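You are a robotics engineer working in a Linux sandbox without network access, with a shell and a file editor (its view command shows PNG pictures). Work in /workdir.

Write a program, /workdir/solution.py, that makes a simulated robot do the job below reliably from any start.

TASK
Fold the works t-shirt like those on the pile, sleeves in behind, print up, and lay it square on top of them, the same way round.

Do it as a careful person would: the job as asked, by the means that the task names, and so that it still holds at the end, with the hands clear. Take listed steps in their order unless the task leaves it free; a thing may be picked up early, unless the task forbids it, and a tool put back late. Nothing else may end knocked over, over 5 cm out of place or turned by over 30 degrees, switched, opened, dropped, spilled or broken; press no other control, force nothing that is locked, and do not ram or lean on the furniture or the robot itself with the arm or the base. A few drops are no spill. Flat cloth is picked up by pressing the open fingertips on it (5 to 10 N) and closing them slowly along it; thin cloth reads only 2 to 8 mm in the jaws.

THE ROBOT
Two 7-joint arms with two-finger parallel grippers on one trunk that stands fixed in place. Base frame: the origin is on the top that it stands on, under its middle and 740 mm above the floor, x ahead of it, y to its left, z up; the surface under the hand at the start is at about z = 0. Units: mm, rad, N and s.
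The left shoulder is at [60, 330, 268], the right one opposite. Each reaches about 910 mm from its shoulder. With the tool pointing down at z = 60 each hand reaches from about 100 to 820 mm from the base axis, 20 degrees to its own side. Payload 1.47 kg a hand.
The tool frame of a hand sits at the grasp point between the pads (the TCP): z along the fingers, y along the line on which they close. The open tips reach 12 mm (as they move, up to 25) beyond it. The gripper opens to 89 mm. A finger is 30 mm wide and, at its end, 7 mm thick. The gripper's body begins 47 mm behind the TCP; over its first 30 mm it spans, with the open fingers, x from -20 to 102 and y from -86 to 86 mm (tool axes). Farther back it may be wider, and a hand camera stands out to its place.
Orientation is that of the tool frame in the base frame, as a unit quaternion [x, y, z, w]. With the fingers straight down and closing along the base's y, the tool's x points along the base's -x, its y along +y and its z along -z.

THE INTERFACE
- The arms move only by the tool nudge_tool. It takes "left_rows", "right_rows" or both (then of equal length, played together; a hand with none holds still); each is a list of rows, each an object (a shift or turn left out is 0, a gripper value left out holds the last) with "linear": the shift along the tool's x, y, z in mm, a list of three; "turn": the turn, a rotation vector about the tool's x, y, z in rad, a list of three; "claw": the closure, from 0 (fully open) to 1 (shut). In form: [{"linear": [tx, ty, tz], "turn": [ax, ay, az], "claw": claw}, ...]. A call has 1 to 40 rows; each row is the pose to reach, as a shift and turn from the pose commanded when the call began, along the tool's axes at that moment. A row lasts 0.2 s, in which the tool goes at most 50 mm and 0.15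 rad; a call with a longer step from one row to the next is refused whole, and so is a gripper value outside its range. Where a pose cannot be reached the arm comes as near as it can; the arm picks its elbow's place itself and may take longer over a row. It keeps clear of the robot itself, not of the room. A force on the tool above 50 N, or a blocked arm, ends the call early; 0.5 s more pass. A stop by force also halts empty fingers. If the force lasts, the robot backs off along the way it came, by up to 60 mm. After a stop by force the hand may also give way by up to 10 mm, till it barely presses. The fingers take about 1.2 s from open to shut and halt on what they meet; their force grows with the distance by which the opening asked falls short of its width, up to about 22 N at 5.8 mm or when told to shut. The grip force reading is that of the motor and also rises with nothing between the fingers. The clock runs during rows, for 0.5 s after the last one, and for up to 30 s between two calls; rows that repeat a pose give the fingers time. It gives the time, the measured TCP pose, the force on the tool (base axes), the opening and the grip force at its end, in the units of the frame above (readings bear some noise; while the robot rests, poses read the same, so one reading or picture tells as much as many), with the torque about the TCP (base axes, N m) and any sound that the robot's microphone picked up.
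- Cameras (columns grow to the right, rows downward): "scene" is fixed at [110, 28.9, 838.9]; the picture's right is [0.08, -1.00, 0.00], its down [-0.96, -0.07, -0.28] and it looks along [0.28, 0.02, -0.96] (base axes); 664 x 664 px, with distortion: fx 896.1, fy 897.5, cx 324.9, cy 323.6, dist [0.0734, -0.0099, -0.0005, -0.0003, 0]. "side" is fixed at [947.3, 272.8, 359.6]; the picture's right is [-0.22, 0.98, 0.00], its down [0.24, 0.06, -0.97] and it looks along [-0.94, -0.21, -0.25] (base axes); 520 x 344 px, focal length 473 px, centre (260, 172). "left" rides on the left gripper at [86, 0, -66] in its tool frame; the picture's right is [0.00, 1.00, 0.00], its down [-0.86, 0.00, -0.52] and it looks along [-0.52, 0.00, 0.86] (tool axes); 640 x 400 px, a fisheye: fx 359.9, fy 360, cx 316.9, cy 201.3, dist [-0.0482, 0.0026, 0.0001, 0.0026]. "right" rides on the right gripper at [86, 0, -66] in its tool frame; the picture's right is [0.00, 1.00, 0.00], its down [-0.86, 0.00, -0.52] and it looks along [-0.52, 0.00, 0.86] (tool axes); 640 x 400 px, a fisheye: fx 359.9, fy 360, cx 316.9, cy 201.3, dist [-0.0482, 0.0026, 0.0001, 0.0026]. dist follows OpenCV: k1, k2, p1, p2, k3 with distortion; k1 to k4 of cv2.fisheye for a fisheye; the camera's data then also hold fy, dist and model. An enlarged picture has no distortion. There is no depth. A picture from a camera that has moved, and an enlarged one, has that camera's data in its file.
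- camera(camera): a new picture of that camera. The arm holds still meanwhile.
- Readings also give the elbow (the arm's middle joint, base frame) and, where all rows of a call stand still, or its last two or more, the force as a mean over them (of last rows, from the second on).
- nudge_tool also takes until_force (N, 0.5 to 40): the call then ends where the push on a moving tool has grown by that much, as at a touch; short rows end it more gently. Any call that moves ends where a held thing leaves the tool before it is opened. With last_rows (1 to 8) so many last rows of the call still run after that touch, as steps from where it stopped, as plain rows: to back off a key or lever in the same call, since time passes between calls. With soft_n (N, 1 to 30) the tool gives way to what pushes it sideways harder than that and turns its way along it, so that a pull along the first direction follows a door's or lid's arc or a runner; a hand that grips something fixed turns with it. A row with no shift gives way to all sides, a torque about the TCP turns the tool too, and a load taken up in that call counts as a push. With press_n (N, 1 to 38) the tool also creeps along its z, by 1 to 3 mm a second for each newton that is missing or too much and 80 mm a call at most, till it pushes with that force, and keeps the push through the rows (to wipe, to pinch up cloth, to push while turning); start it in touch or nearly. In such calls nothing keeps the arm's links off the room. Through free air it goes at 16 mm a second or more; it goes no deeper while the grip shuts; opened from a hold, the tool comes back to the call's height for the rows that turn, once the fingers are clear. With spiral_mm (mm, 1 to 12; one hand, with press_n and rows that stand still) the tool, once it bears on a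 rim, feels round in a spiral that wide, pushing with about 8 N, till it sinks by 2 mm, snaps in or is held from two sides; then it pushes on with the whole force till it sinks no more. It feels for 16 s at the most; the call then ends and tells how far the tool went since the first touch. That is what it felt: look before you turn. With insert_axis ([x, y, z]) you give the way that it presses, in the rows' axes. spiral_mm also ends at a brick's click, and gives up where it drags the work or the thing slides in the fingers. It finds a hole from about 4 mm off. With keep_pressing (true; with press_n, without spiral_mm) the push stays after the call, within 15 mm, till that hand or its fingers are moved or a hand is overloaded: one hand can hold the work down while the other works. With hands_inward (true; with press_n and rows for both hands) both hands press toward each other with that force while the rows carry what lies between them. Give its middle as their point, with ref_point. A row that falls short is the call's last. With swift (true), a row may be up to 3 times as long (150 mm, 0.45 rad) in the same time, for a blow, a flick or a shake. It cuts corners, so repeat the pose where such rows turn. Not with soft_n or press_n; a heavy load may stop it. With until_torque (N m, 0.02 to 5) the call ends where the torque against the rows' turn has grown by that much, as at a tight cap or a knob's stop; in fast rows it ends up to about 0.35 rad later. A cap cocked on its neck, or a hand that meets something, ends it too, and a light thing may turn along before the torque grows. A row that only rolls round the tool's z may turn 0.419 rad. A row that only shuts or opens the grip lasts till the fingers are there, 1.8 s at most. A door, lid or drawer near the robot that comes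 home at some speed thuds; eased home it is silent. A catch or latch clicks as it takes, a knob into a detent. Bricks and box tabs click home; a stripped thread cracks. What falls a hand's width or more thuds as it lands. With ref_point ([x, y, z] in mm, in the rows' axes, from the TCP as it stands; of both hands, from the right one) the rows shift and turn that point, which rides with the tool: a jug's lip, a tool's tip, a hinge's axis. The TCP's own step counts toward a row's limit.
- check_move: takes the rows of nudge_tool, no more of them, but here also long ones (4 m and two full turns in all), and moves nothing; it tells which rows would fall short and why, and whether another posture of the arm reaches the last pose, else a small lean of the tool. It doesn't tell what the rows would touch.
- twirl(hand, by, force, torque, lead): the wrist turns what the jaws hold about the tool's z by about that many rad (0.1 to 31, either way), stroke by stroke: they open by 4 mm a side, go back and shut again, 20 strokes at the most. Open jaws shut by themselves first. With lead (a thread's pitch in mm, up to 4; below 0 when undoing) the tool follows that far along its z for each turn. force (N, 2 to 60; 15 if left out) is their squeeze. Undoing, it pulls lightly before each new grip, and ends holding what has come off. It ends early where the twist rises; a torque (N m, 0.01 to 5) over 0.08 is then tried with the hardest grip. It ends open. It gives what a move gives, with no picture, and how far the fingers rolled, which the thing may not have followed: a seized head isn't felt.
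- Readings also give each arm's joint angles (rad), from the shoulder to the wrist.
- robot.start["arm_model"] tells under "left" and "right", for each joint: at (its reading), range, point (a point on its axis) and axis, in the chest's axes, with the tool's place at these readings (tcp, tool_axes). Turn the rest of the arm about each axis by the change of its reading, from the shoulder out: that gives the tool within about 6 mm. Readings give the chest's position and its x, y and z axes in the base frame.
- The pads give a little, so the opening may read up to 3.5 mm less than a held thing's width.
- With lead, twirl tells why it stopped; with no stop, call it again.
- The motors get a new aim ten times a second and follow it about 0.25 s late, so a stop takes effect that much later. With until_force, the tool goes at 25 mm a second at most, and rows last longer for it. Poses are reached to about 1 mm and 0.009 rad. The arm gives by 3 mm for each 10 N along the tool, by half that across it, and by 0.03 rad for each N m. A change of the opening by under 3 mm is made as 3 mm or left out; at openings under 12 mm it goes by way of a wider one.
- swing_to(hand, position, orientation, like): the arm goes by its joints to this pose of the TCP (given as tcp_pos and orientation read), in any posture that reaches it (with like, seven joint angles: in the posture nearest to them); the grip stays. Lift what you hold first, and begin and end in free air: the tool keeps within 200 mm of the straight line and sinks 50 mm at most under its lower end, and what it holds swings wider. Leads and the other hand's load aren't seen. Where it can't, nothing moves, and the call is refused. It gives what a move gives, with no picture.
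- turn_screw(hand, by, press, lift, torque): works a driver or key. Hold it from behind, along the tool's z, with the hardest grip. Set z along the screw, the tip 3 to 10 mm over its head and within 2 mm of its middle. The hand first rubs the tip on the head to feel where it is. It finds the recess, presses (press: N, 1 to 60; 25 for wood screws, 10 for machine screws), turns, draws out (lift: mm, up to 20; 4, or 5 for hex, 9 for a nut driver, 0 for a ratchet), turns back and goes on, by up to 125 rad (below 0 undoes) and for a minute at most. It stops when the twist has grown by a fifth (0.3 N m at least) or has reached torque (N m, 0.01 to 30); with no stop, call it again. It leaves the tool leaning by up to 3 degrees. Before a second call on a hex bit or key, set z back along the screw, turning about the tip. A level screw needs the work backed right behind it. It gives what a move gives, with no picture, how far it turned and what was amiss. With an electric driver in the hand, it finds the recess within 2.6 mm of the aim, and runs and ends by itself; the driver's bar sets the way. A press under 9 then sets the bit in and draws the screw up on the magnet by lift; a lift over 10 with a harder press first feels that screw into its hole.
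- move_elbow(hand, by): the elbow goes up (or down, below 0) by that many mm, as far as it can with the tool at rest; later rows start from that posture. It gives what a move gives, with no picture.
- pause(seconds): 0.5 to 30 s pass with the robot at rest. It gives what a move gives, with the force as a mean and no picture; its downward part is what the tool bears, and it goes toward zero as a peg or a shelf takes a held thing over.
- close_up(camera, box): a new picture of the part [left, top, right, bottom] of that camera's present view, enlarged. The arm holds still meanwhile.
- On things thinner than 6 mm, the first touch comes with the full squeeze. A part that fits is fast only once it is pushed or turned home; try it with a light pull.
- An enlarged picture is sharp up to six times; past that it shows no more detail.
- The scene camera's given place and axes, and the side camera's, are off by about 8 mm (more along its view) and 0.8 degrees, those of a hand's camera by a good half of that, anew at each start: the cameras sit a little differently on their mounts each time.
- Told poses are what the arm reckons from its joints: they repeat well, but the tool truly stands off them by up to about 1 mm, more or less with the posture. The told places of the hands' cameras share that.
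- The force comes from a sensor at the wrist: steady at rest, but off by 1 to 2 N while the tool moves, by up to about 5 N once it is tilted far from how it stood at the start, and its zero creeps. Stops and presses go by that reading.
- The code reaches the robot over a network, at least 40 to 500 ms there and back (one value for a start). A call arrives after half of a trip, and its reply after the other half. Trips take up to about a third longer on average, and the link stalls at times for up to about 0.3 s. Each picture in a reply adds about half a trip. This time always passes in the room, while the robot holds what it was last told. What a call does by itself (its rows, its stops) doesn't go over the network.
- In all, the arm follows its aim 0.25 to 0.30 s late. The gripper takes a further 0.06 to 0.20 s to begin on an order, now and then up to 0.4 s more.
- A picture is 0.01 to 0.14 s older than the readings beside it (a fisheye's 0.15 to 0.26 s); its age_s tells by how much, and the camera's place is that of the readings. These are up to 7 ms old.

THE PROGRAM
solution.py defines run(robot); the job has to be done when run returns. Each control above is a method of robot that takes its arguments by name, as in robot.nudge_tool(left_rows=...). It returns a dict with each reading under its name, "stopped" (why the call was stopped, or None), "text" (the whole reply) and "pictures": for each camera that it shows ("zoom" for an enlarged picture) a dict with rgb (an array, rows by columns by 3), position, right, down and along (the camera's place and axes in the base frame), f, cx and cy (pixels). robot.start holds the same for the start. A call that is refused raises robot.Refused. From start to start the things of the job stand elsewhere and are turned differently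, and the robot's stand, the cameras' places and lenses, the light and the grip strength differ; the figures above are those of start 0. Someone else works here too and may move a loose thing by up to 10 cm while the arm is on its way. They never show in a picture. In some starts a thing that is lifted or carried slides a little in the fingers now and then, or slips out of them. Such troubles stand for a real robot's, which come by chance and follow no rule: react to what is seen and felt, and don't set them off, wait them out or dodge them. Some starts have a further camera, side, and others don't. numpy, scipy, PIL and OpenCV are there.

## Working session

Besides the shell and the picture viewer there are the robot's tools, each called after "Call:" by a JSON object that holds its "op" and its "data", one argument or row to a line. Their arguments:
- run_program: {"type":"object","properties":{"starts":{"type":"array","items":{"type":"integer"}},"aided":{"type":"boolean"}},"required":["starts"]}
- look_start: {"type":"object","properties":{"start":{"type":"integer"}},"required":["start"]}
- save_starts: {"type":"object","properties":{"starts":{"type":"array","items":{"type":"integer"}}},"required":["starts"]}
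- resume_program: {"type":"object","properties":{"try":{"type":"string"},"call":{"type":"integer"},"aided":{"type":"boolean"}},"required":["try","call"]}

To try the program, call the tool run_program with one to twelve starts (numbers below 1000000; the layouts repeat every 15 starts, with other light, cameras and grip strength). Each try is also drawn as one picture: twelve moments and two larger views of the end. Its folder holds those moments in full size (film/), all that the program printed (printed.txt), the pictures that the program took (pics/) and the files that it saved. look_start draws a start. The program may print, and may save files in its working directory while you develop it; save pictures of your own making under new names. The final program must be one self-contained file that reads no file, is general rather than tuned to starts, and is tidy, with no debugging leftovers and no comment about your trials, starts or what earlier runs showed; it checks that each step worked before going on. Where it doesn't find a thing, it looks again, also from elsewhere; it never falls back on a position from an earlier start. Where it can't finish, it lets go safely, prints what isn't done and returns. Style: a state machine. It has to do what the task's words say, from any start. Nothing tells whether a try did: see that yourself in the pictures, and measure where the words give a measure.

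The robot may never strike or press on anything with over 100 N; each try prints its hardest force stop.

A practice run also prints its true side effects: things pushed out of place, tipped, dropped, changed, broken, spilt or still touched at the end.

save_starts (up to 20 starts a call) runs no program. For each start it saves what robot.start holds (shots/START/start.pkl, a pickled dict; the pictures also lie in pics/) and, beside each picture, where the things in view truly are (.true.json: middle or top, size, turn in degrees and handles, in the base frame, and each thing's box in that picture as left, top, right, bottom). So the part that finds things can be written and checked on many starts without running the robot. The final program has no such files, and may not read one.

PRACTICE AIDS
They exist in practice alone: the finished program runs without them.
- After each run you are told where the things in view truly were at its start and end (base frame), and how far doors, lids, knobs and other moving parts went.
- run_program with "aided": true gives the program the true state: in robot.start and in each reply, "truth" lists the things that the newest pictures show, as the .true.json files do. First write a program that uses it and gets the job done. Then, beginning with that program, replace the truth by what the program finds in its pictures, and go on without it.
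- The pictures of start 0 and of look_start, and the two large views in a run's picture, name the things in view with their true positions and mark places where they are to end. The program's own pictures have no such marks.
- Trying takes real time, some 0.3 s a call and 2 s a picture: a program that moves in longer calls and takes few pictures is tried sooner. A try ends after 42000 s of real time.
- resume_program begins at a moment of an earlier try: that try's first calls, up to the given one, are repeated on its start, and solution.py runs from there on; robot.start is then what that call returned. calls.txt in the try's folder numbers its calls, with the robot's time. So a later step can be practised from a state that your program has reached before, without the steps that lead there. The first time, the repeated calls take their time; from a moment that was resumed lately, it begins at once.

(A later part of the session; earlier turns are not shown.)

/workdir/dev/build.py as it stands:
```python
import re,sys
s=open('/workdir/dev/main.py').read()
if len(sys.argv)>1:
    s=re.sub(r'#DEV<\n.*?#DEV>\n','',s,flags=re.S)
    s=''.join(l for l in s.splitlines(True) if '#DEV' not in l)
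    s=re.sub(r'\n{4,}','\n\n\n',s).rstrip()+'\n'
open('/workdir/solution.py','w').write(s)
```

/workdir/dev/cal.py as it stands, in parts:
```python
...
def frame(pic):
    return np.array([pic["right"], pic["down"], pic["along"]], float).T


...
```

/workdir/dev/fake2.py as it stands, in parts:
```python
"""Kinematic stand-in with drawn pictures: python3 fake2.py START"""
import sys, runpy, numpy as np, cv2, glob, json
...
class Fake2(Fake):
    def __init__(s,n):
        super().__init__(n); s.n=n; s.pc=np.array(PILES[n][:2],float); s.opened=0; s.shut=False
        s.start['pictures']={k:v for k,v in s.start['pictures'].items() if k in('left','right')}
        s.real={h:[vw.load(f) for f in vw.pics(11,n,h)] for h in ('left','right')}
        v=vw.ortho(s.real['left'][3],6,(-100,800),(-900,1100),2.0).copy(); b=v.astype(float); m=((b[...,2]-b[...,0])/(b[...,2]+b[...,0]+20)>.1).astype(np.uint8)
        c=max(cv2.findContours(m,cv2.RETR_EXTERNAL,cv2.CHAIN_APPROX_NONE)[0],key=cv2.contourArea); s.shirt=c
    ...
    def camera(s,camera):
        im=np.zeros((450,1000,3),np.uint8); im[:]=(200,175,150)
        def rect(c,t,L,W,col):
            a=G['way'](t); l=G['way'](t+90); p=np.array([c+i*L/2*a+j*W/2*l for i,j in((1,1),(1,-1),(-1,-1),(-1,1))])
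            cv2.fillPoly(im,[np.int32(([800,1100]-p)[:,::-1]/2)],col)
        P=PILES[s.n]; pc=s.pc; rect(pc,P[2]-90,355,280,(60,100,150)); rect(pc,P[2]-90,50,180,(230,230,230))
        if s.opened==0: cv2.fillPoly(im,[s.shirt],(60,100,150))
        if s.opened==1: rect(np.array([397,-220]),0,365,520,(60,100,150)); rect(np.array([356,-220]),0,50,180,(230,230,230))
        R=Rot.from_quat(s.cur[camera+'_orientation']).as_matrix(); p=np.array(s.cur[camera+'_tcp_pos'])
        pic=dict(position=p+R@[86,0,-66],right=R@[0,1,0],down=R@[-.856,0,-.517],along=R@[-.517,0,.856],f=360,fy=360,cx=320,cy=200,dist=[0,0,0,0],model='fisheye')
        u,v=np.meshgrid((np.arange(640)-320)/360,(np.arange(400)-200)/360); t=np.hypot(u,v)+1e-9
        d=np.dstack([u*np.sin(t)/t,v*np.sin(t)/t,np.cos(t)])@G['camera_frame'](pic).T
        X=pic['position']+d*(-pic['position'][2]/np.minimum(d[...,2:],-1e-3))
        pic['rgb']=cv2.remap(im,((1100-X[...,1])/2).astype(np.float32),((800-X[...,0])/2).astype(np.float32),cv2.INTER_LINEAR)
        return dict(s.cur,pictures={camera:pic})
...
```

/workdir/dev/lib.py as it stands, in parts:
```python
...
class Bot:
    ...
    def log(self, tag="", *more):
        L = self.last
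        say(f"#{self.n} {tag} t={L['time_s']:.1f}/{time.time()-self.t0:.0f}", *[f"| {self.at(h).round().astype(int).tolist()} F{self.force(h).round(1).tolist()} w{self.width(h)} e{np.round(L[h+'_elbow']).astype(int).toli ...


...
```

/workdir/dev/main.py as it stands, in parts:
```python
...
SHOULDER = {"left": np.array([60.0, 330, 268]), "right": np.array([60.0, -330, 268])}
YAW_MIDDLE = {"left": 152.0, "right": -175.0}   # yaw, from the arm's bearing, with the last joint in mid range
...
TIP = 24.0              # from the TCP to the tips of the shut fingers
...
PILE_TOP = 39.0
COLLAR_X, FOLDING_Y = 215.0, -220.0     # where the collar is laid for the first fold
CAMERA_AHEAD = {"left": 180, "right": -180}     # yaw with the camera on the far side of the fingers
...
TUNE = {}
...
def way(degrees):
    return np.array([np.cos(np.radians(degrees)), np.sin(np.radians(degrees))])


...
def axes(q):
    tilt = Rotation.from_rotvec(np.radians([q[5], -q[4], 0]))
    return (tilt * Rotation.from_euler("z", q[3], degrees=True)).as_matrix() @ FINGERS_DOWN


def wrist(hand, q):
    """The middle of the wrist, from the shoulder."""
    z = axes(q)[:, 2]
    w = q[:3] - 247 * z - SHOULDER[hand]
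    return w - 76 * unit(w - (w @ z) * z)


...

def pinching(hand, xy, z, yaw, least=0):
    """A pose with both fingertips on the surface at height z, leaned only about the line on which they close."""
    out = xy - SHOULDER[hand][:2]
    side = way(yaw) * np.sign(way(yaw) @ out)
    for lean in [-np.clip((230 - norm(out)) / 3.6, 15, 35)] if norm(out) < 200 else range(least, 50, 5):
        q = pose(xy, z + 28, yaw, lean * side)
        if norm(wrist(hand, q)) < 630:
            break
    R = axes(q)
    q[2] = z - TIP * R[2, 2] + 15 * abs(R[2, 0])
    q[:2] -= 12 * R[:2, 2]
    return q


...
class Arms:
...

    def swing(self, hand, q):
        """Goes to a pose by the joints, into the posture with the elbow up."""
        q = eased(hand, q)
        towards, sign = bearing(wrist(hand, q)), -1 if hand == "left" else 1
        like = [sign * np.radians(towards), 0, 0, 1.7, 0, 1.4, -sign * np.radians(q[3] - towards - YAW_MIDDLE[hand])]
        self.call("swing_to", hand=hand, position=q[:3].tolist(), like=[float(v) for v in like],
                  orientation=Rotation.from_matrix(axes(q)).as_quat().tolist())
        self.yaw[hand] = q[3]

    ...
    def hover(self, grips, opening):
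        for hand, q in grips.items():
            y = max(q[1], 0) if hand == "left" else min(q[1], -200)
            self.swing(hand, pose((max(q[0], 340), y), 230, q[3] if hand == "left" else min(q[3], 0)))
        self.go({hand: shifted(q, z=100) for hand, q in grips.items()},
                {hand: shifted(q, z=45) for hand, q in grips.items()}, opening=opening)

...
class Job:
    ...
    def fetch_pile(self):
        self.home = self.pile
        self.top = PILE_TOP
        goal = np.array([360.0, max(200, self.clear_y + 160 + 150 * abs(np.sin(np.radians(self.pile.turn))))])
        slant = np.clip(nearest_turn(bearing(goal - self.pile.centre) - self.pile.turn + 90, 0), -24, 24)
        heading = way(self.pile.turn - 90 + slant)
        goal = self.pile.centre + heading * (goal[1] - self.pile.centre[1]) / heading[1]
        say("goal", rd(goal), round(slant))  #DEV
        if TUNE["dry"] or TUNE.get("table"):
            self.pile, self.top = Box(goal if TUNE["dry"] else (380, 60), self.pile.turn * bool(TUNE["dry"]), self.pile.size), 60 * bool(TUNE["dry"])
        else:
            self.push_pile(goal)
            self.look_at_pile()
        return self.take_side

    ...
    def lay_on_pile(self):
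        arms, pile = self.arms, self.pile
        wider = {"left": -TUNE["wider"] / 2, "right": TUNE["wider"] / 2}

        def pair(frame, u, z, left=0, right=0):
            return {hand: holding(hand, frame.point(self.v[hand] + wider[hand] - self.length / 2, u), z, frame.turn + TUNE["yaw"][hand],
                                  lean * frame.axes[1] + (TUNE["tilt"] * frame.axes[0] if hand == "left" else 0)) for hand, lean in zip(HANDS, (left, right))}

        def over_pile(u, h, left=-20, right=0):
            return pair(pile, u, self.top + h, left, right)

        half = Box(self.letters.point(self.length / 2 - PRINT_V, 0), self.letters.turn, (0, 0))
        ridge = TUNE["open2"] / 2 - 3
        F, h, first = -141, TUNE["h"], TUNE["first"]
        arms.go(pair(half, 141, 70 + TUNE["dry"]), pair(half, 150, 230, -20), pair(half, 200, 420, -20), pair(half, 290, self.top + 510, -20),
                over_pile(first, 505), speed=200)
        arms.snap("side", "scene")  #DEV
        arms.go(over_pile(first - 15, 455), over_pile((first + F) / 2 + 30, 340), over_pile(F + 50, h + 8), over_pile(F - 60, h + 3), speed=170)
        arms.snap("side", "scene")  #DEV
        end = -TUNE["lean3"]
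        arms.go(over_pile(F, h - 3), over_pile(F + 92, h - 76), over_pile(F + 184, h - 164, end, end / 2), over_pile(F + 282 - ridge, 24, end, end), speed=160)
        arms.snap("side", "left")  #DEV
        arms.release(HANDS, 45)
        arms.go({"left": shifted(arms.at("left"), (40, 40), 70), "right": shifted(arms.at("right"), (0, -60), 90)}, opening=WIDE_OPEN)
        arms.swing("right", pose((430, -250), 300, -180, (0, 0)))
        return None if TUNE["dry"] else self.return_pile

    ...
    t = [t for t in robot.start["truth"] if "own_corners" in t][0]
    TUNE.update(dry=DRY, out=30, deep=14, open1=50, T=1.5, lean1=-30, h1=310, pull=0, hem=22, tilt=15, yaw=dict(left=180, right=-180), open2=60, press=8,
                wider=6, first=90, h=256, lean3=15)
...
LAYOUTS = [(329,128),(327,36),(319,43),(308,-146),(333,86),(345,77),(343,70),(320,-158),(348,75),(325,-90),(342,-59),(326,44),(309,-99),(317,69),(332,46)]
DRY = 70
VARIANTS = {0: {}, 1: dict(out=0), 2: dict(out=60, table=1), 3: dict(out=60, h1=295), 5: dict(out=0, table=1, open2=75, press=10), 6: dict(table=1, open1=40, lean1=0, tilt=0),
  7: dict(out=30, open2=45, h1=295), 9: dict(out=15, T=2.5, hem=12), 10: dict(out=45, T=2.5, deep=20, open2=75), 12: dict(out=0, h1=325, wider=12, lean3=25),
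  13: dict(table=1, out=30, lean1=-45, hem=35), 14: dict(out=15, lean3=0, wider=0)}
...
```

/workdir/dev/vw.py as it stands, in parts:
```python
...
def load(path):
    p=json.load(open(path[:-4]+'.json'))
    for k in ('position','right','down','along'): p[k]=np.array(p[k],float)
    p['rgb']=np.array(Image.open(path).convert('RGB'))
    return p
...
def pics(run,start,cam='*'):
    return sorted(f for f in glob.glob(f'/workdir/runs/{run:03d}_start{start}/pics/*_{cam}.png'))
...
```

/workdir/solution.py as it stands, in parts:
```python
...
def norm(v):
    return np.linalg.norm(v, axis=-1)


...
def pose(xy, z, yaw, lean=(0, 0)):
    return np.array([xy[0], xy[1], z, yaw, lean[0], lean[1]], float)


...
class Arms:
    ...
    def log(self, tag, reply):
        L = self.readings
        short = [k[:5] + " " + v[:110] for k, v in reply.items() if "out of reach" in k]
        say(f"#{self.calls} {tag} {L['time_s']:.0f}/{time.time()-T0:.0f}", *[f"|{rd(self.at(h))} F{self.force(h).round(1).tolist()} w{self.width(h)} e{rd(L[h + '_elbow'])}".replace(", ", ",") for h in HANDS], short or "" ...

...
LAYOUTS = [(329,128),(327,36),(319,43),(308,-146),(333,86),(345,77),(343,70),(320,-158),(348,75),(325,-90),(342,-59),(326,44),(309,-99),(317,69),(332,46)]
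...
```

```bash
cd /workdir/dev
cat > arm.py <<'E'
import pickle, numpy as np, re, runpy
from scipy.spatial.transform import Rotation as Rot
from scipy.optimize import least_squares
S=pickle.load(open('/workdir/shots/0/start.pkl','rb'))
M=S['arm_model']
if __name__=='__main__':
    print({k:(v if not isinstance(v,dict) else list(v)) for k,v in M.items()}); print(M['right'])
E
./py arm.py | cut -c1-2500
```

```text
{'left': ['at', 'range', 'point', 'axis', 'slides', 'tcp', 'tool_axes'], 'right': ['at', 'range', 'point', 'axis', 'slides', 'tcp', 'tool_axes']}
{'at': [0.51138, 0.14748, 0.19024, 1.71636, -0.0288, 1.28055, -2.43439], 'range': [[-3.05433, 3.05433], [-2.02458, 2.05949], [-3.05433, 3.05433], [-0.05236, 3.15905], [-3.05433, 3.05433], [-1.65806, 3.10669], [-3.05433, 3.05433]], 'point': [[60.0, -330.0, 0.0], [60.0, -330.0, 0.0], [97.5, -308.9, 289.9], [137.2, -275.3, 282.3], [404.8, -49.2, 258.5], [404.8, -49.2, 258.5], [462.5, 0.2, 161.5]], 'axis': [[0.0, 0.0, 1.0], [-0.4894, 0.872, 0.0], [0.1281, 0.0719, 0.9892], [-0.6437, 0.7648, 0.0278], [0.728, 0.623, -0.2862], [-0.6502, 0.7598, 0.0001], [-0.0002, 0.0001, -1.0]], 'slides': [False, False, False, False, False, False, False], 'tcp': [462.5, 0.2, 11.7], 'tool_axes': [[-1.0, -0.0006, 0.0002], [-0.0006, 1.0, 0.0001], [-0.0002, 0.0001, -1.0]]}
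```

```bash
cd /workdir/dev; cat > arm.py <<'E'
import pickle, numpy as np, re, runpy, ast, glob
from scipy.spatial.transform import Rotation as Rot
from scipy.optimize import least_squares
S=pickle.load(open('/workdir/shots/0/start.pkl','rb'))
M=S['arm_model']; C=np.array([0,0,268.])
G=runpy.run_path('/workdir/solution.py')
def fk(h,q):
    m=M[h]; R=np.eye(3); t=np.zeros(3); P=[];A=[]
    for a,p,d in zip(np.array(m['axis']),np.array(m['point']),q-np.array(m['at'])):
        P.append(R@p+t+C); A.append(R@a)
        Q=Rot.from_rotvec(a*d).as_matrix(); t=R@(p-Q@p)+t; R=R@Q
    p=R@m['tcp']+t+C; T=R@np.array(m['tool_axes']).T; P=np.array(P);A=np.array(A)
    return p,T,P[3],np.vstack([np.cross(A,p-P).T,A.T*300])
def err(h,q,pose):
    p,T,e,J=fk(h,q); return np.r_[pose[:3]-p,300*Rot.from_matrix(G['axes'](pose)@T.T).as_rotvec()],e,J
def like(h,pose):
    tw=G['bearing'](G['wrist'](h,pose)); sg=-1 if h=='left' else 1
    return np.array([sg*np.radians(tw),0,0,1.7,0,1.4,-sg*np.radians(pose[3]-tw-G['YAW_MIDDLE'][h])])
def solve(h,pose,elbow,q0=None):
    def f(q): r,e,_=err(h,q,pose); return np.r_[r,(e-elbow)*.3]
    return least_squares(f,like(h,pose) if q0 is None else q0).x
def track(h,q,pose,W=np.ones(7),n=6):
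    for _ in range(n):
        r,e,J=err(h,q,pose); q=q+W*(J*W).T@np.linalg.solve((J*W)@(J*W).T+1*np.eye(6),r) if 0 else q+W*((J*W).T@np.linalg.solve((J*W)@(J*W).T+np.eye(6),r))
    return q
def lines(run,s):
    out=[]
    for l in open(f'/workdir/runs/{run:03d}_start{s}/log.txt'):
        if l[0]=='#':
            a=re.findall(r'\|(\[.*?\]).*? e(\[.*?\])',l)
            out.append((l.split()[0],l.split()[1],{h:(np.array(ast.literal_eval(p),float),np.array(ast.literal_eval(e),float)) for h,(p,e) in zip(('left','right'),a)}))
    return out
if __name__=='__main__':
    np.set_printoptions(precision=2,suppress=True,linewidth=200)
    for s in (0,1,3,7):
        L=lines(16,s)
        for (n0,_,a),(n,k,b) in zip(L,L[1:]):
            for h in a:
                if np.abs(a[h][0]-b[h][0]).max()<8: continue
                if k=='swing':
                    if s==3: q=solve(h,*b[h]); print(s,n,h,'swing',q,'like',like(h,b[h][0]), 'minnorm e',fk(h,track(h,like(h,b[h][0]),b[h][0],n=30))[2].round(),b[h][1])
                elif n in('#15','#18','#25','#26','#32','#35'):
                    q=solve(h,*a[h])
                    for p in np.linspace(a[h][0],b[h][0],20): q=track(h,q,p)
                    print(s,n,h,a[h][1],'->',b[h][1],'pred',fk(h,q)[2].round())
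E
./py arm.py
```

```text
0 #15 left [-47. 222. 524.] -> [-56. 221. 520.] pred [-54. 221. 520.]
0 #15 right [ -79. -269.  524.] -> [-133. -316.  494.] pred [-146. -297.  480.]
1 #15 left [-75. 278. 528.] -> [-110.  292.  509.] pred [-113.  288.  507.]
1 #15 right [ -79. -271.  525.] -> [-139. -320.  489.] pred [-152. -296.  475.]
3 #3 right swing [ 3.46 -0.22 -2.81  1.12  0.19  2.11 -2.42] like [ 0.54  0.    0.    1.7   0.    1.4  -2.51] minnorm e [ 155. -269.  544.] [ 161. -279.  543.]
3 #5 right swing [ 0.4  -0.61 -0.    2.07 -0.09  1.45 -5.89] like [ 0.43  0.    0.    1.7   0.    1.4  -5.77] minnorm e [ -53. -381.  539.] [ -54. -378.  539.]
3 #7 left swing [ 3.46 -0.15 -2.9   1.21  0.2   2.11 -2.5 ] like [ 0.49  0.    0.    1.7   0.    1.4  -2.16] minnorm e [141. 283. 551.] [144. 289. 551.]
3 #7 right swing [ 0.4  -0.61 -0.    2.07 -0.09  1.45  0.4 ] like [0.43 0.   0.   1.7  0.   1.4  0.52] minnorm e [ -53. -381.  539.] [ -54. -378.  539.]
3 #9 left swing [ 0.89 -0.36 -0.1   1.87 -0.21  1.45 -5.48] like [ 0.8  0.   0.   1.7  0.   1.4 -5. ] minnorm e [ 24. 369. 561.] [ 31. 374. 561.]
3 #11 left swing [-0.29 -0.6   0.    2.04  0.06  1.56 -0.17] like [-0.32  0.    0.    1.7   0.    1.4   0.29] minnorm e [-57. 294. 539.] [-59. 294. 539.]
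3 #13 left swing [ 0.64 -0.27  0.12  2.31  0.03  1.1   0.83] like [0.77 0.   0.   1.7  0.   1.4  1.35] minnorm e [ 41. 348. 565.] [ 35. 341. 564.]
3 #14 right swing [ 0.49 -0.68 -0.49  2.54 -0.28  1.32  0.1 ] like [-0.11  0.    0.    1.7   0.    1.4  -0.11] minnorm e [ -58. -317.  541.] [ -59. -421.  525.]
3 #15 left [ 35. 341. 564.] -> [-40. 417. 535.] pred [-33. 419. 536.]
3 #15 right [ -59. -421.  525.] -> [ -57. -410.  530.] pred [ -57. -413.  529.]
3 #18 left [-40. 417. 535.] -> [-23. 390. 548.] pred [-23. 391. 547.]
3 #18 right [ -57. -410.  530.] -> [ -52. -410.  532.] pred [ -49. -406.  534.]
3 #25 left [ 97. 277. 559.] -> [ 75. 307. 564.] pred [ 75. 306. 564.]
3 #25 right [ -81. -389.  523.] -> [-119. -394.  497.] pred [-118. -393.  498.]
3 #26 left [ 75. 307. 564.] -> [ 25. 382. 559.] pred [ 25. 380. 559.]
3 #26 right [-119. -394.  497.] -> [ -23. -390.  548.] pred [ -23. -392.  547.]
3 #27 right swing [ 0.42 -0.64 -0.    2.13 -0.16  1.34  0.43] like [0.47 0.   0.   1.7  0.   1.4  0.56] minnorm e [ -58. -389.  535.] [ -62. -385.  534.]
3 #30 left swing [ 1.08 -0.12 -0.21  2.17 -0.03  1.09  0.89] like [0.87 0.   0.   1.7  0.   1.4  1.36] minnorm e [ 71. 316. 565.] [ 77. 321. 565.]
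3 #31 right swing [ 0.31  0.14 -0.05  1.87  0.01  1.13  0.25] like [0.26 0.   0.   1.7  0.   1.4  0.34] minnorm e [ 149. -307.  551.] [ 148. -305.  551.]
3 #32 left [ 77. 322. 565.] -> [ 90. 268. 558.] pred [ 89. 268. 558.]
3 #32 right [ 148. -305.  551.] -> [ 199. -264.  523.] pred [ 198. -262.  523.]
3 #35 left [ 90. 268. 558.] -> [ 99. 247. 551.] pred [100. 248. 551.]
3 #35 right [ 199. -264.  523.] -> [ 211. -258.  514.] pred [ 212. -258.  514.]
3 #48 right swing [ 0.21 -0.34  0.    2.17  0.    1.3   0.21] like [0.21 0.   0.   1.7  0.   1.4  0.3 ] minnorm e [  14. -340.  562.] [  13. -340.  562.]
7 #15 left [ 83. 327. 565.] -> [ 58. 374. 562.] pred [ 62. 376. 562.]
7 #15 right [ -49. -463.  511.] -> [ -50. -453.  516.] pred [ -51. -456.  514.]
7 #18 left [ 58. 374. 562.] -> [ 61. 346. 565.] pred [ 62. 345. 565.]
7 #18 right [ -50. -453.  516.] -> [ -54. -450.  515.] pred [ -52. -450.  516.]
7 #25 left [ 84. 252. 554.] -> [ 88. 296. 562.] pred [ 88. 296. 562.]
7 #25 right [ -84. -438.  505.] -> [-107. -447.  485.] pred [-106. -446.  486.]
7 #26 left [ 88. 296. 562.] -> [ 84. 453. 538.] pred [ 78. 449. 540.]
7 #26 right [-107. -447.  485.] -> [ -21. -431.  536.] pred [ -20. -433.  536.]
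7 #32 left [ 78. 323. 565.] -> [ 89. 268. 558.] pred [ 88. 267. 558.]
7 #32 right [ 148. -306.  551.] -> [ 199. -264.  523.] pred [ 199. -264.  523.]
7 #35 left [ 89. 268. 558.] -> [ 99. 246. 551.] pred [ 98. 246. 551.]
7 #35 right [ 199. -264.  523.] -> [ 210. -259.  515.] pred [ 211. -258.  514.]
```

```bash
cd /workdir/dev; cat fake.py | head -60
```

```text
"""Kinematic stand-in for syntax checks: python3 fake.py START"""
import sys, pickle, json, glob, numpy as np, runpy
from scipy.spatial.transform import Rotation as Rot
PILES=[[397,670,82],[350,607,75],[311,610,99],[366,401,98],[335,588,88],[360,627,88],[389,631,84],[406,429,107],[361,620,73],[342,466,92],[358,479,79],[363,599,94],[355,446,90],[328,576,85],[377,639,110]]
class Fake:
    class Refused(Exception): pass
    def __init__(s, n):
        s.start = pickle.load(open(f'/workdir/shots/{n}/start.pkl','rb'))
        th={}
        for f in glob.glob(f'/workdir/shots/{n}/pics/*.true.json'):
            for t in json.load(open(f))['things']: th[tuple(t['centre'])]=t
        s.start['truth']=list(th.values())+[dict(centre=PILES[n][:2]+[30],yaw=PILES[n][2],size=1)]; s.cur=dict(s.start)
    def nudge_tool(s, left_rows=None, right_rows=None, **kw):
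        json.dumps([left_rows,right_rows,kw])
        if left_rows and right_rows: assert len(left_rows)==len(right_rows)
        for h,rows in (('left',left_rows),('right',right_rows)):
            if not rows: continue
            assert len(rows)<=40
            p0=np.array(s.cur[h+'_tcp_pos']); R0=Rot.from_quat(s.cur[h+'_orientation'])
            pp,pr=np.zeros(3),Rot.identity(); k=3 if kw.get('swift') else 1
            for r in rows:
                l=np.array(r.get('linear',[0,0,0]),float); t=Rot.from_rotvec(r.get('turn',[0,0,0]))
                w=(pr.inv()*t).as_rotvec()
                assert np.linalg.norm(l-pp)<=50*k and (np.linalg.norm(w)<=.15*k or np.linalg.norm(w[:2])<1e-3 and np.linalg.norm(l-pp)<.1 and abs(w[2])<.419),(h,l-pp,w)
                pp,pr=l,t
                if 'claw' in r: assert 0<=r['claw']<=1; s.cur[h+'_grip_width']=max(4.5,89*(1-r['claw']))
            s.cur[h+'_tcp_pos']=(p0+R0.apply(pp)).tolist(); s.cur[h+'_orientation']=(R0*pr).as_quat().tolist()
        s.cur['time_s']+=.7+.2*len(left_rows or right_rows)
        return dict(s.cur)
    def camera(s,camera):
        if camera=='right' and abs(s.cur['right_tcp_pos'][2]-440)<.01 and STAGES:
            s.cur['truth']=[dict(STAGES.pop(0),top_z=9)]+[t for t in s.cur['truth'] if 'size' in t]
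        return dict(s.cur)
    def swing_to(s,hand,position,orientation,like):
        assert abs(like[6])<3.06,(hand,like)
        s.cur[hand+'_tcp_pos']=position; s.cur[hand+'_orientation']=orientation; return dict(s.cur)
    def pause(s,seconds): return dict(s.cur)
    def check_move(s,**k): return dict(s.cur,text='every row is in reach')
if __name__=='__main__':
    for n in sys.argv[1:]:
        D=lambda hn,hp,neck: dict(own_corners=[hn,hp,[0,0],[0,0]],neck=neck,corners=[[0,0]])
        n=int(n)
        if n in (9,10,12): STAGES=[D([410,-470],[490,-470],[450,185])]*3
        elif n in (4,8): STAGES=[D([200,-470],[595,-485],[350,185])]+[D([410,-470],[490,-470],[450,185])]*3
        elif n in (2,6): STAGES=[D([595,-470],[310,-470],[347,185])]*3
        else: STAGES=[D([610,200],[200,200],[362,-460])]+[D([490,200],[410,200],[450,-460])]*3
        print('=====',n); runpy.run_path('/workdir/solution.py')['run'](Fake(int(n))); print(*[l[:150] for l in open('log.txt') if 'risk' in l or 's3' in l], open('log.txt').readlines()[-2][:30])
```

```bash
cd /workdir/dev; cat > fake3.py <<'E'
"""Stand-in with arm kinematics (elbow, limits, arm-arm distance): python3 fake3.py LAYOUTS"""
import sys, runpy, numpy as np
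from multiprocessing import Pool
from scipy.spatial.transform import Rotation as Rot
from fake2 import Fake2, G
import arm
def frames(h,q):
    m=arm.M[h]; R=np.eye(3); t=np.zeros(3); P=[];A=[]
    for a,p,d in zip(np.array(m['axis']),np.array(m['point']),q-np.array(m['at'])):
        P.append(R@p+t+arm.C); A.append(R@a)
        Q=Rot.from_rotvec(a*d).as_matrix(); t=R@(p-Q@p)+t; R=R@Q
    p=R@m['tcp']+t+arm.C; T=R@np.array(m['tool_axes']).T; P=np.array(P);A=np.array(A)
    return p,T,P,np.vstack([np.cross(A,p-P).T,A.T*300])
def balls(h,q):
    p,T,P,_=frames(h,q); seg=lambda a,b,r,n=6:np.c_[np.linspace(a,b,n),np.full(n,r)]
    w=p-247*T[:,2]
    return np.vstack([seg(P[0]-[0,0,268],P[0],60),seg(P[0],P[3],55),seg(P[3],P[4],60,8),seg(P[4],w,60,3),seg(w,p-90*T[:,2],50,4),seg(p-70*T[:,2]-55*T[:,1],p-70*T[:,2]+55*T[:,1],32,3),seg(p-66*T[:,2],p+T@[86,0,-66],22,3),seg(p-40*T[:,2],p+15*T[:,2],20,3)])
def gap(a,b): return (np.linalg.norm(a[:,None,:3]-b[None,:,:3],axis=-1)-a[:,None,3]-b[None,:,3]).min()
POST=np.c_[np.linspace([20,0,0],[-10,0,800],17),np.full(17,25)]
class Fake3(Fake2):
    def __init__(s,n):
        super().__init__(n); s.q={h:np.array(s.start[h+'_joint angles']) for h in('left','right')}; s.k=0; s.out=[]
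    def reach(s,h,p,R,n=4):
        q=s.q[h]; lim=np.array(arm.M[h]['range'])
        for _ in range(n):
            a,T,P,J=frames(h,q); r=np.r_[p-a,300*Rot.from_matrix(R@T.T).as_rotvec()]
            d=J.T@np.linalg.solve(J@J.T+30*np.eye(6),r); q=np.clip(q+d*min(1,.4/max(abs(d).max(),1e-9)),lim[:,0],lim[:,1])
        s.q[h]=q; a,T,P,J=frames(h,q); s.cur[h+'_elbow']=P[3].tolist(); return np.linalg.norm(p-a),P[3],np.minimum(q-lim[:,0],lim[:,1]-q)
    def judge(s,rec):
        B={h:balls(h,s.q[h]) for h in s.q}; g=gap(B['left'],B['right'])
        if g<25: rec['arms']=min(rec.get('arms',99),round(g))
        for h in B:
            g=gap(B[h],POST)
            if g<25: rec[h[0]+'post']=min(rec.get(h[0]+'post',99),round(g))
            z=(B[h][12:27,2]-B[h][12:27,3]).min()
            if z<50: rec[h[0]+'low']=min(rec.get(h[0]+'low',99),round(z))
    def note(s,rec,h,e,el,m):
        if e>2: rec[h[0]+'short']=max(rec.get(h[0]+'short',0),round(e))
        if el[0]<-95: rec[h[0]+'elbow']=min(rec.get(h[0]+'elbow',0),round(el[0]))
        if m.min()<.04: rec[h[0]+'limit']=int(m.argmin()+1)
    def done(s,rec):
        if rec: s.out.append(f"{sys._getframe(0) and next((f.function for f in __import__('inspect').stack() if f.frame.f_locals.get('self').__class__.__name__=='Job'),'')}#{s.k} {rec}")
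    def nudge_tool(s,**k):
        s.k+=1; rec={}; base={h:(np.array(s.cur[h+'_tcp_pos']),Rot.from_quat(s.cur[h+'_orientation'])) for h in s.q}
        for i in range(len(k.get('left_rows') or k.get('right_rows'))):
            for h in s.q:
                if k.get(h+'_rows'):
                    r=k[h+'_rows'][i]; p,R=base[h]
                    s.note(rec,h,*s.reach(h,p+R.apply(r.get('linear',[0,0,0])),(R*Rot.from_rotvec(r.get('turn',[0,0,0]))).as_matrix()))
            s.judge(rec)
        s.done(rec); return super().nudge_tool(**k)
    def swing_to(s,hand,position,orientation,like):
        s.k+=1; rec={}; q0=s.q[hand]; s.q[hand]=np.array(like)
        s.note(rec,hand,*s.reach(hand,np.array(position),Rot.from_quat(orientation).as_matrix(),25)); q1=s.q[hand]
        s.judge(rec); s.done(rec); return super().swing_to(hand,position,orientation,like)
    def move_elbow(s,hand,by):
        s.k+=1
        for _ in range(40):
            p,T,P,J=frames(hand,s.q[hand]); n=np.linalg.svd(J)[2][-1]*.03
            c=max((s.q[hand]+d for d in(0*n,n,-n)),key=lambda q:frames(hand,q)[2][3][2]); s.q[hand]=c; s.reach(hand,p,T,2)
        return dict(s.cur)
def one(n):
    import io,contextlib,os
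    os.makedirs(f'/tmp/f{n}',exist_ok=True); os.chdir(f'/tmp/f{n}'); f=Fake3(int(n)); o=io.StringIO()
    with contextlib.redirect_stdout(o): runpy.run_path('/workdir/solution.py')['run'](f)
    return f"== {n} {[l.strip() for l in open('log.txt') if l.split()[0] in('goal','SETBACK')]}\n  "+'\n  '.join(f.out).replace("'","")
if __name__=='__main__':
    with Pool(6) as p: print(*p.map(one,sys.argv[1:] or [0,1,2,3,5,6,7,12,13,14]),sep='\n')
E
nproc; export OMP_NUM_THREADS=1; time python3 fake3.py 0 1 3 7 13 2>&1 | tail -50
```

```text
2
== 0 ['goal [360, 241] 3']
  survey#1 {llimit: 7}
  survey#4 {llimit: 7}
  fold_across#14 {relbow: -101}
  lay_on_pile#24 {lelbow: -160}
  lay_on_pile#25 {lelbow: -177}
  lay_on_pile#26 {lelbow: -164}
== 1 ['goal [360, 259] 16']
  survey#1 {llimit: 7}
  take_shoulders#9 {relbow: -99}
  lay_on_pile#24 {lelbow: -168}
  lay_on_pile#25 {lelbow: -186}
  lay_on_pile#26 {lelbow: -172}
== 3 ['goal [360, 241] -8']
  survey#1 {llimit: 7}
  lay_on_pile#23 {arms: 21}
  lay_on_pile#24 {arms: -34}
  lay_on_pile#25 {lelbow: -103, arms: 16}
== 7 ['goal [390, 264] -24']
  survey#1 {llimit: 7}
  take_shoulders#10 {lpost: 24}
  take_shoulders#11 {lpost: 24}
  lay_on_pile#23 {arms: 10}
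  lay_on_pile#24 {arms: -31, rlow: -52, rshort: 77, rlimit: 2}
  lay_on_pile#25 {rshort: 147, rlimit: 2, rlow: -72, arms: 18, lelbow: -107}
  lay_on_pile#26 {lelbow: -96, rshort: 452, rlimit: 2, rlow: -96}
== 13 ['goal [360, 233] 10']
  survey#1 {llimit: 7}
  fold_across#14 {relbow: -99}
  lay_on_pile#24 {lelbow: -130}
  lay_on_pile#25 {lelbow: -153}
  lay_on_pile#26 {lelbow: -140}
real	0m6.278s
user	0m10.528s
sys	0m1.182s
```

```bash
cd /workdir/dev; python3 - <<'E'
s=open('main.py').read()
s=s.replace("COLLAR_X, FOLDING_Y = 215.0, -220.0","COLLAR_X, FOLDING_Y = 225.0, -300.0")
s=s.replace("goal = np.array([360.0, max(200,","goal = np.array([395.0, max(130,")
a=s.index("def pinching("); b=s.index("    R = axes(q)\n    q[2] = z - TIP")
s=s[:a]+'''def pinching(hand, xy, z, yaw, least=0):
    """A pose with both fingertips on the surface at height z, leaned only about the line on which they close."""
    ahead = way(yaw) * np.sign(way(yaw)[0])
    back = max(np.clip((260 - xy[0]) / 4, 0, 22), np.clip((230 - norm(xy - SHOULDER[hand][:2])) / 3.6, 0, 35))
    for lean in [-back] if back else range(least, 50, 5):
        q = pose(xy, z + 28, yaw, lean * ahead)
        if norm(wrist(hand, q)) < 630:
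            break
'''+s[b:]
s=s.replace('''            y = max(q[1], 0) if hand == "left" else min(q[1], -200)
            self.swing(hand, pose((max(q[0], 340), y), 230, q[3] if hand == "left" else min(q[3], 0)))''','''            y = max(q[1], 0) if hand == "left" else min(q[1], -100)
            self.swing(hand, pose((max(q[0], 280), y), 210, q[3], q[4:]))''')
s=s.replace("tilt=15,","tilt=0,").replace("DRY = 70","DRY = 0")
open('main.py','w').write(s)
f=open('fake2.py').read()
f=f.replace("[397,-220]","[407,-300]").replace("[356,-220]","[366,-300]")
open('fake2.py','w').write(f)
E
python3 build.py; export OMP_NUM_THREADS=1; python3 fake3.py 2>&1 | grep -v survey | tail -70
cat > /tmp/a.py <<'E'
import fake3, arm, numpy as np
for L,R in (([335,126,366,204,0,0],[557,203,349,-155,17,19]),([377,31,324,204,0,0],[610,97,323,-156,12,9]),([380,120,261,90,0,0],[282,-53,92,-90,0,-55]),([263,-22,322,184,0,0],[534,-2,322,-176,0,0])):
    B=[]
    for h,p in(('left',L),('right',R)):
        p=np.array(p,float); B.append(fake3.balls(h,arm.track(h,arm.like(h,p),p,n=30)))
    print(round(fake3.gap(*B)))
E
./py /tmp/a.py
```

```text
  take_side#25 {arms: -10}
  take_side#26 {arms: 10}
  take_side#27 {arms: 15}
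  lay_on_pile#28 {arms: 1}
  push_pile#35 {arms: -2}
  push_pile#36 {arms: -8}
== 1 ['goal [395, 154] 20']
  take_side#29 {arms: -10}
  take_side#30 {arms: 10}
  take_side#31 {arms: 15}
  lay_on_pile#32 {arms: 1}
  push_pile#39 {arms: 13}
  push_pile#40 {arms: 9}
== 2 ['goal [395, 139] 0']
  take_side#19 {arms: -10}
  take_side#20 {arms: 10}
  take_side#21 {arms: 15}
  lay_on_pile#22 {arms: 1}
== 3 ['goal [395, 136] -1']
  take_side#24 {arms: -10}
  take_side#25 {arms: 10}
  take_side#26 {arms: 15}
  lay_on_pile#27 {arms: 1}
  lay_on_pile#30 {lelbow: -100}
  push_pile#34 {arms: -20}
  push_pile#35 {arms: -27}
== 5 ['goal [395, 130] 5']
  take_side#24 {arms: -10}
  take_side#25 {arms: 10}
  take_side#26 {arms: 15}
  lay_on_pile#27 {arms: 1}
== 6 ['goal [395, 131] 6']
  take_side#19 {arms: -10}
  take_side#20 {arms: 10}
  take_side#21 {arms: 15}
  lay_on_pile#22 {arms: 1}
== 7 ['goal [395, 159] -20']
  take_side#25 {arms: -10}
  take_side#26 {arms: 10}
  take_side#27 {arms: 15}
  lay_on_pile#28 {arms: 1}
  lay_on_pile#30 {arms: -8}
  lay_on_pile#31 {arms: -23}
  lay_on_pile#32 {arms: -13}
  push_pile#35 {arms: -6}
  push_pile#36 {arms: -12}
== 12 ['goal [395, 130] 6']
  take_side#29 {arms: -10}
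  take_side#30 {arms: 10}
  take_side#31 {arms: 15}
  lay_on_pile#32 {arms: 4}
  lay_on_pile#35 {lelbow: -123}
  lay_on_pile#36 {lelbow: -116}
  push_pile#39 {arms: -24}
  push_pile#40 {arms: -31}
== 13 ['goal [395, 130] 13']
  take_side#20 {arms: -16}
  take_side#21 {arms: 1}
  take_side#22 {arms: 4}
  lay_on_pile#23 {arms: -6}
== 14 ['goal [395, 167] -19']
  take_side#27 {arms: -10}
  take_side#28 {arms: 10}
  take_side#29 {arms: 15}
  lay_on_pile#30 {arms: -1}
  lay_on_pile#31 {arms: 22}
  lay_on_pile#32 {arms: 24}
  lay_on_pile#34 {arms: 10}
  push_pile#37 {arms: 9}
  push_pile#38 {arms: 4}
5
-19
-16
19
```

```bash
cd /workdir/dev; python3 - <<'E'
s=open('main.py').read()
s=s.replace('''    def swing(self, hand, q):
        """Goes to a pose by the joints, into the posture with the elbow up."""''','''    def swing(self, hand, q, elbow_out=0.0):
        """Goes to a pose by the joints, into the posture with the elbow up, or so many rad out to the right."""''')
s=s.replace('''        like = [sign * np.radians(towards), 0, 0, 1.7, 0, 1.4, -sign * np.radians(q[3] - towards - YAW_MIDDLE[hand])]''','''        like = [sign * (np.radians(towards) - elbow_out), elbow_out / 2, sign * elbow_out, 1.7, 0, 1.4,
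                -sign * np.radians(q[3] - towards - YAW_MIDDLE[hand])]''')
s=s.replace('''            self.swing(hand, pose((max(q[0], 280), y), 210, q[3], q[4:]))''','''            self.swing(hand, pose((max(q[0], 280), y), 210, q[3], q[4:]), TUNE["eo"] if hand == "right" and q[0] > 450 else 0)''')
s=s.replace("pose((430, -250), 300, -180, (0, 0))","pose((420, -480), 300, -180)")
s=s.replace("tilt=0,","tilt=0, eo=1.0,")
s=s.replace("def over_pile(u, h, left=-20, right=0):","def over_pile(u, h, left=-25, right=0):")
open('main.py','w').write(s)
E
python3 build.py; export OMP_NUM_THREADS=1; python3 fake3.py 0 1 3 7 12 13 14 2>&1 | grep -v survey | tail -70
```

```text
== 0 ['goal [395, 136] 7']
== 1 ['goal [395, 154] 20']
== 3 ['goal [395, 136] -1']
  lay_on_pile#30 {lelbow: -101}
== 7 ['goal [395, 159] -20']
  lay_on_pile#30 {arms: -8}
  lay_on_pile#31 {arms: -23}
  lay_on_pile#32 {arms: -13}
== 12 ['goal [395, 130] 6']
  lay_on_pile#35 {lelbow: -123}
  lay_on_pile#36 {lelbow: -116}
== 13 ['goal [395, 130] 13']
  take_side#20 {arms: 20}
== 14 ['goal [395, 167] -19']
  lay_on_pile#34 {arms: 10}
```

```bash
cd /workdir/dev; sed -i 's/yaw=dict(left=180, right=-180)/yaw=dict(left=0, right=-180)/; s/wider=12, lean3=25/wider=12/' main.py; python3 build.py; export OMP_NUM_THREADS=1; python3 fake3.py 0 1 3 7 9 10 12 13 14 2>&1 | grep -v survey | tail -70; sed 's/ F\[[^]]*\]//g; s/ w[0-9.]*//g' /tmp/f7/log.txt | tail -22 | cut -c1-150
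```

```text
multiprocessing.pool.RemoteTraceback: 
"""
Traceback (most recent call last):
  File "/workdir/dev/fake3.py", line 64, in one
    os.makedirs(f'/tmp/f{n}',exist_ok=True); os.chdir(f'/tmp/f{n}'); f=Fake3(int(n)); o=io.StringIO()
                                                                       ~~~~~^^^^^^^^
  File "/workdir/dev/fake3.py", line 22, in __init__
    super().__init__(n); s.q={h:np.array(s.start[h+'_joint angles']) for h in('left','right')}; s.k=0; s.out=[]
    ~~~~~~~~~~~~~~~~^^^
  File "/workdir/dev/fake2.py", line 12, in __init__
    v=vw.ortho(s.real['left'][3],6,(-100,800),(-900,1100),2.0).copy(); b=v.astype(float); m=((b[...,2]-b[...,0])/(b[...,2]+b[...,0]+20)>.1).astype(np.uint8)
               ~~~~~~~~~~~~~~^^^
IndexError: list index out of range
"""

The above exception was the direct cause of the following exception:

Traceback (most recent call last):
  File "/workdir/dev/fake3.py", line 68, in <module>
    with Pool(6) as p: print(*p.map(one,sys.argv[1:] or [0,1,2,3,5,6,7,12,13,14]),sep='\n')
                              ~~~~~^^^^^^^^^^^^^^^^^^^^^^^^^^^^^^^^^^^^^^^^^^^^^^
IndexError: list index out of range
   tpile [406, 429, 30] 107
#43 nudge 45/6 |[270,249,86,17,-8,-10] e[-40,399,539] |[507,316,84,-163,24,14] e[256,-123,355]   
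   truth [[641,-325,10],[519,88,2],[125,126,7],[226,-393,41]] [171,-168,2] 56 [[209,-418,15],[641,-325,10],[519,88,2],[125,126,7]]
   tpile [406, 429, 30] 107
#45 nudge 46/6 |[278,259,155,17,-8,-10] e[-82,411,517] |[485,303,150,-163,24,14] e[248,-145,406]   
#46 nudge 47/6 |[318,299,225,17,-10,-9] e[-58,402,532] |[485,243,240,-163,24,14] e[235,-204,473]   
#47 swing 47/6 |[318,299,225,17,-10,-9] e[-58,402,532] |[420,-480,300,-180,0,0] e[26,-316,563]   
== return_pile
#48 swing 47/6 |[402,159,430,-163,21,6] e[-7,393,551] |[420,-480,300,-180,0,0] e[26,-316,563]   
   truth [[641,-325,10],[519,88,2],[125,126,7],[226,-393,41]] [171,-168,2] 56 [[209,-418,15],[641,-325,10],[519,88,2],[125,126,7]]
   tpile [406, 429, 30] 107
packet Box([405, 160] 17.0 [319, 251]) print Box([405, 161] 17.3 [47, 163]) [3, 0]
#50 swing 47/6 |[414,-35,171,107,-6,19] e[171,198,511] |[420,-480,300,-180,0,0] e[26,-316,563]   
#51 nudge 49/6 |[410,-21,21,107,-6,19] e[198,170,478] |[420,-480,300,-180,0,0] e[26,-316,563]   
#52 nudge 53/7 |[412,275,21,107,-6,19] e[158,284,545] |[420,-480,300,-180,0,0] e[26,-316,563]   
   truth [[641,-325,10],[519,88,2],[125,126,7],[226,-393,41]] [171,-168,2] 56 [[209,-418,15],[641,-325,10],[519,88,2],[125,126,7]]
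   tpile [406, 429, 30] 107
#54 nudge 54/7 |[423,236,171,107,-6,19] e[90,322,564] |[420,-480,300,-180,0,0] e[26,-316,563]   
#55 swing 54/7 |[411,431,430,197,18,6] e[-61,304,539] |[420,-480,300,-180,0,0] e[26,-316,563]   
   truth [[641,-325,10],[519,88,2],[125,126,7],[226,-393,41]] [171,-168,2] 56 [[209,-418,15],[641,-325,10],[519,88,2],[125,126,7]]
   tpile [406, 429, 30] 107
packet Box([409, 432] 17.0 [318, 252]) print Box([408, 431] 16.8 [46, 162]) [-3, 1]
```

```bash
cd /workdir/dev; python3 - <<'E'
f=open('fake2.py').read()
f=f.replace("        s.real={h:[vw.load(f) for f in vw.pics(11,n,h)] for h in ('left','right')}\n","        s.real={'left':[0,0,0,vw.load(vw.pics(11,n,'left')[3] if vw.pics(11,n,'left') else vw.pics(16,n,'left')[2])]}\n")
open('fake2.py','w').write(f)
E
export OMP_NUM_THREADS=1; python3 fake3.py 0 1 2 3 5 6 7 9 10 12 13 14 2>&1 | grep -v survey | tail -50
```

```text
== 0 ['goal [395, 136] 7']
  lay_on_pile#30 {llimit: 7}
  lay_on_pile#31 {llimit: 7}
  lay_on_pile#32 {llimit: 7}
== 1 ['goal [395, 154] 20']
  lay_on_pile#32 {llimit: 7}
  lay_on_pile#34 {llimit: 7}
  lay_on_pile#35 {llimit: 7}
  lay_on_pile#36 {llimit: 7}
== 2 ['goal [395, 139] 0']
  lay_on_pile#24 {llimit: 7}
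  lay_on_pile#25 {llimit: 7}
== 3 ['goal [395, 136] -1']
  lay_on_pile#30 {lelbow: -101}
== 5 ['goal [395, 130] 5']
== 6 ['goal [395, 131] 6']
  lay_on_pile#24 {llimit: 7}
  lay_on_pile#25 {llimit: 7}
== 7 ['goal [395, 159] -20']
  lay_on_pile#30 {arms: -8}
  lay_on_pile#31 {arms: -23}
  lay_on_pile#32 {arms: -13}
== 9 ['goal [395, 130] 6']
== 10 ['goal [395, 144] 17']
  lay_on_pile#29 {llimit: 7}
  lay_on_pile#30 {llimit: 7}
  lay_on_pile#31 {llimit: 7}
== 12 ['goal [395, 130] 6']
  lay_on_pile#34 {llimit: 7}
  lay_on_pile#35 {llimit: 7, lelbow: -105}
  lay_on_pile#36 {llimit: 7}
== 13 ['goal [395, 130] 13']
  take_side#20 {arms: 20}
  lay_on_pile#25 {llimit: 7}
  lay_on_pile#26 {llimit: 7}
== 14 ['goal [395, 167] -19']
  lay_on_pile#34 {arms: 10}
```

```bash
cd /workdir/dev; sed -i 's/yaw=dict(left=0, right=-180)/yaw=dict(left=180, right=-180)/; s/7: dict(out=30, open2=45, h1=295)/7: dict(table=1, out=30, open2=45, h1=295)/; s/Box(goal if TUNE\["dry"\] else (380, 60)/Box(goal if TUNE["dry"] else (395, 20)/' main.py; python3 build.py; export OMP_NUM_THREADS=1; python3 fake3.py 0 1 2 3 5 6 7 9 10 12 13 14 2>&1 | grep -v survey | tail -50
```

```text
== 0 ['goal [395, 136] 7']
== 1 ['goal [395, 154] 20']
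== 2 ['goal [395, 139] 0']
== 3 ['goal [395, 136] -1']
  lay_on_pile#30 {lelbow: -101}
== 5 ['goal [395, 130] 5']
== 6 ['goal [395, 131] 6']
== 7 ['goal [395, 159] -20']
== 9 ['goal [395, 130] 6']
== 10 ['goal [395, 144] 17']
== 12 ['goal [395, 130] 6']
  lay_on_pile#35 {lelbow: -105}
== 13 ['goal [395, 130] 13']
  take_side#20 {arms: 20}
== 14 ['goal [395, 167] -19']
  lay_on_pile#34 {arms: 10}
```

```bash
cd /workdir/dev; sed -i 's/^DRY = 0/DRY = 62/' main.py; python3 build.py
```

```text
(no output)
```

Call:
{"op": "run_program", "data": {
  "starts": [0,1,3,14],
  "aided": true
}}

```text
start 0: the program ran to its end; ended at 84 s after 48 calls; force stops 0; side effects: none; picture: runs/017_start0/film.png
truly, at the start (base frame, mm): blue works t-shirt middle [329.0, 128.0, 12.0], its own corners (two of the hem, then the upper outer ends) [[611.0, -99.0, 10.0], [572.0, 330.0, 2.0], [193.0, 444.0, 7.0], [191.0, -84.0, 40.0]], the middle of its top edge [181.0, 147.0, 2.0], 56% lying open
truly, at the end (base frame, mm): blue works t-shirt middle [329.0, 128.0, 12.0], its own corners (two of the hem, then the upper outer ends) [[611.0, -99.0, 10.0], [572.0, 330.0, 2.0], [193.0, 444.0, 7.0], [191.0, -84.0, 40.0]], the middle of its top edge [181.0, 147.0, 2.0], 56% lying open; yellow hex key middle [330.0, -780.0, 45.0], turned 90.0 degrees; folded works t-shirt middle [397.0, 670.0, 29.0], turned 82.0 degrees; folded works t-shirt middle [382.0, 682.0, 9.0], turned 80.0 degrees

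start 1: the program ran to its end; ended at 79 s after 48 calls; force stops 0; side effects: none; picture: runs/017_start1/film.png
truly, at the start (base frame, mm): blue works t-shirt middle [327.0, 36.0, 12.0], its own corners (two of the hem, then the upper outer ends) [[621.0, -176.0, 10.0], [561.0, 250.0, 2.0], [176.0, 345.0, 7.0], [201.0, -183.0, 40.0]], the middle of its top edge [179.0, 47.0, 2.0], 56% lying open; folded works t-shirt middle [350.0, 607.0, 29.0], turned 75.0 degrees; folded works t-shirt middle [338.0, 612.0, 9.0], turned 72.0 degrees
truly, at the end (base frame, mm): blue works t-shirt middle [327.0, 36.0, 12.0], its own corners (two of the hem, then the upper outer ends) [[621.0, -176.0, 10.0], [561.0, 250.0, 2.0], [176.0, 345.0, 7.0], [201.0, -183.0, 40.0]], the middle of its top edge [179.0, 47.0, 2.0], 56% lying open; folded works t-shirt middle [350.0, 607.0, 29.0], turned 75.0 degrees; folded works t-shirt middle [338.0, 612.0, 9.0], turned 72.0 degrees; yellow hex key middle [330.0, -830.0, 45.0], turned 90.0 degrees

start 3: the program ran to its end; ended at 88 s after 48 calls; force stops 0; side effects: none; picture: runs/017_start3/film.png
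truly, at the start (base frame, mm): blue works t-shirt middle [308.0, -146.0, 12.0], its own corners (two of the hem, then the upper outer ends) [[613.0, -341.0, 10.0], [528.0, 81.0, 2.0], [139.0, 154.0, 7.0], [194.0, -372.0, 40.0]], the middle of its top edge [159.0, -143.0, 2.0], 56% lying open; folded works t-shirt middle [366.0, 401.0, 29.0], turned 98.0 degrees
truly, at the end (base frame, mm): blue works t-shirt middle [308.0, -146.0, 12.0], its own corners (two of the hem, then the upper outer ends) [[613.0, -341.0, 10.0], [528.0, 81.0, 2.0], [139.0, 154.0, 7.0], [194.0, -372.0, 40.0]], the middle of its top edge [159.0, -143.0, 2.0], 56% lying open; folded works t-shirt middle [366.0, 401.0, 29.0], turned 98.0 degrees; folded works t-shirt middle [349.0, 399.0, 9.0], turned 95.0 degrees

start 14: the program ran to its end; ended at 99 s after 48 calls; force stops 0; side effects: none; picture: runs/017_start14/film.png
truly, at the start (base frame, mm): blue works t-shirt middle [332.0, 46.0, 12.0], its own corners (two of the hem, then the upper outer ends) [[632.0, -156.0, 10.0], [558.0, 267.0, 2.0], [171.0, 351.0, 7.0], [212.0, -177.0, 40.0]], the middle of its top edge [183.0, 53.0, 2.0], 56% lying open
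truly, at the end (base frame, mm): blue works t-shirt middle [332.0, 46.0, 12.0], its own corners (two of the hem, then the upper outer ends) [[632.0, -156.0, 10.0], [558.0, 267.0, 2.0], [171.0, 351.0, 7.0], [212.0, -177.0, 40.0]], the middle of its top edge [183.0, 53.0, 2.0], 56% lying open; folded works t-shirt middle [377.0, 639.0, 29.0], turned 110.0 degrees; folded works t-shirt middle [363.0, 644.0, 9.0], turned 108.0 degrees; yellow hex key middle [330.0, -830.0, 45.0], turned 90.0 degrees
```

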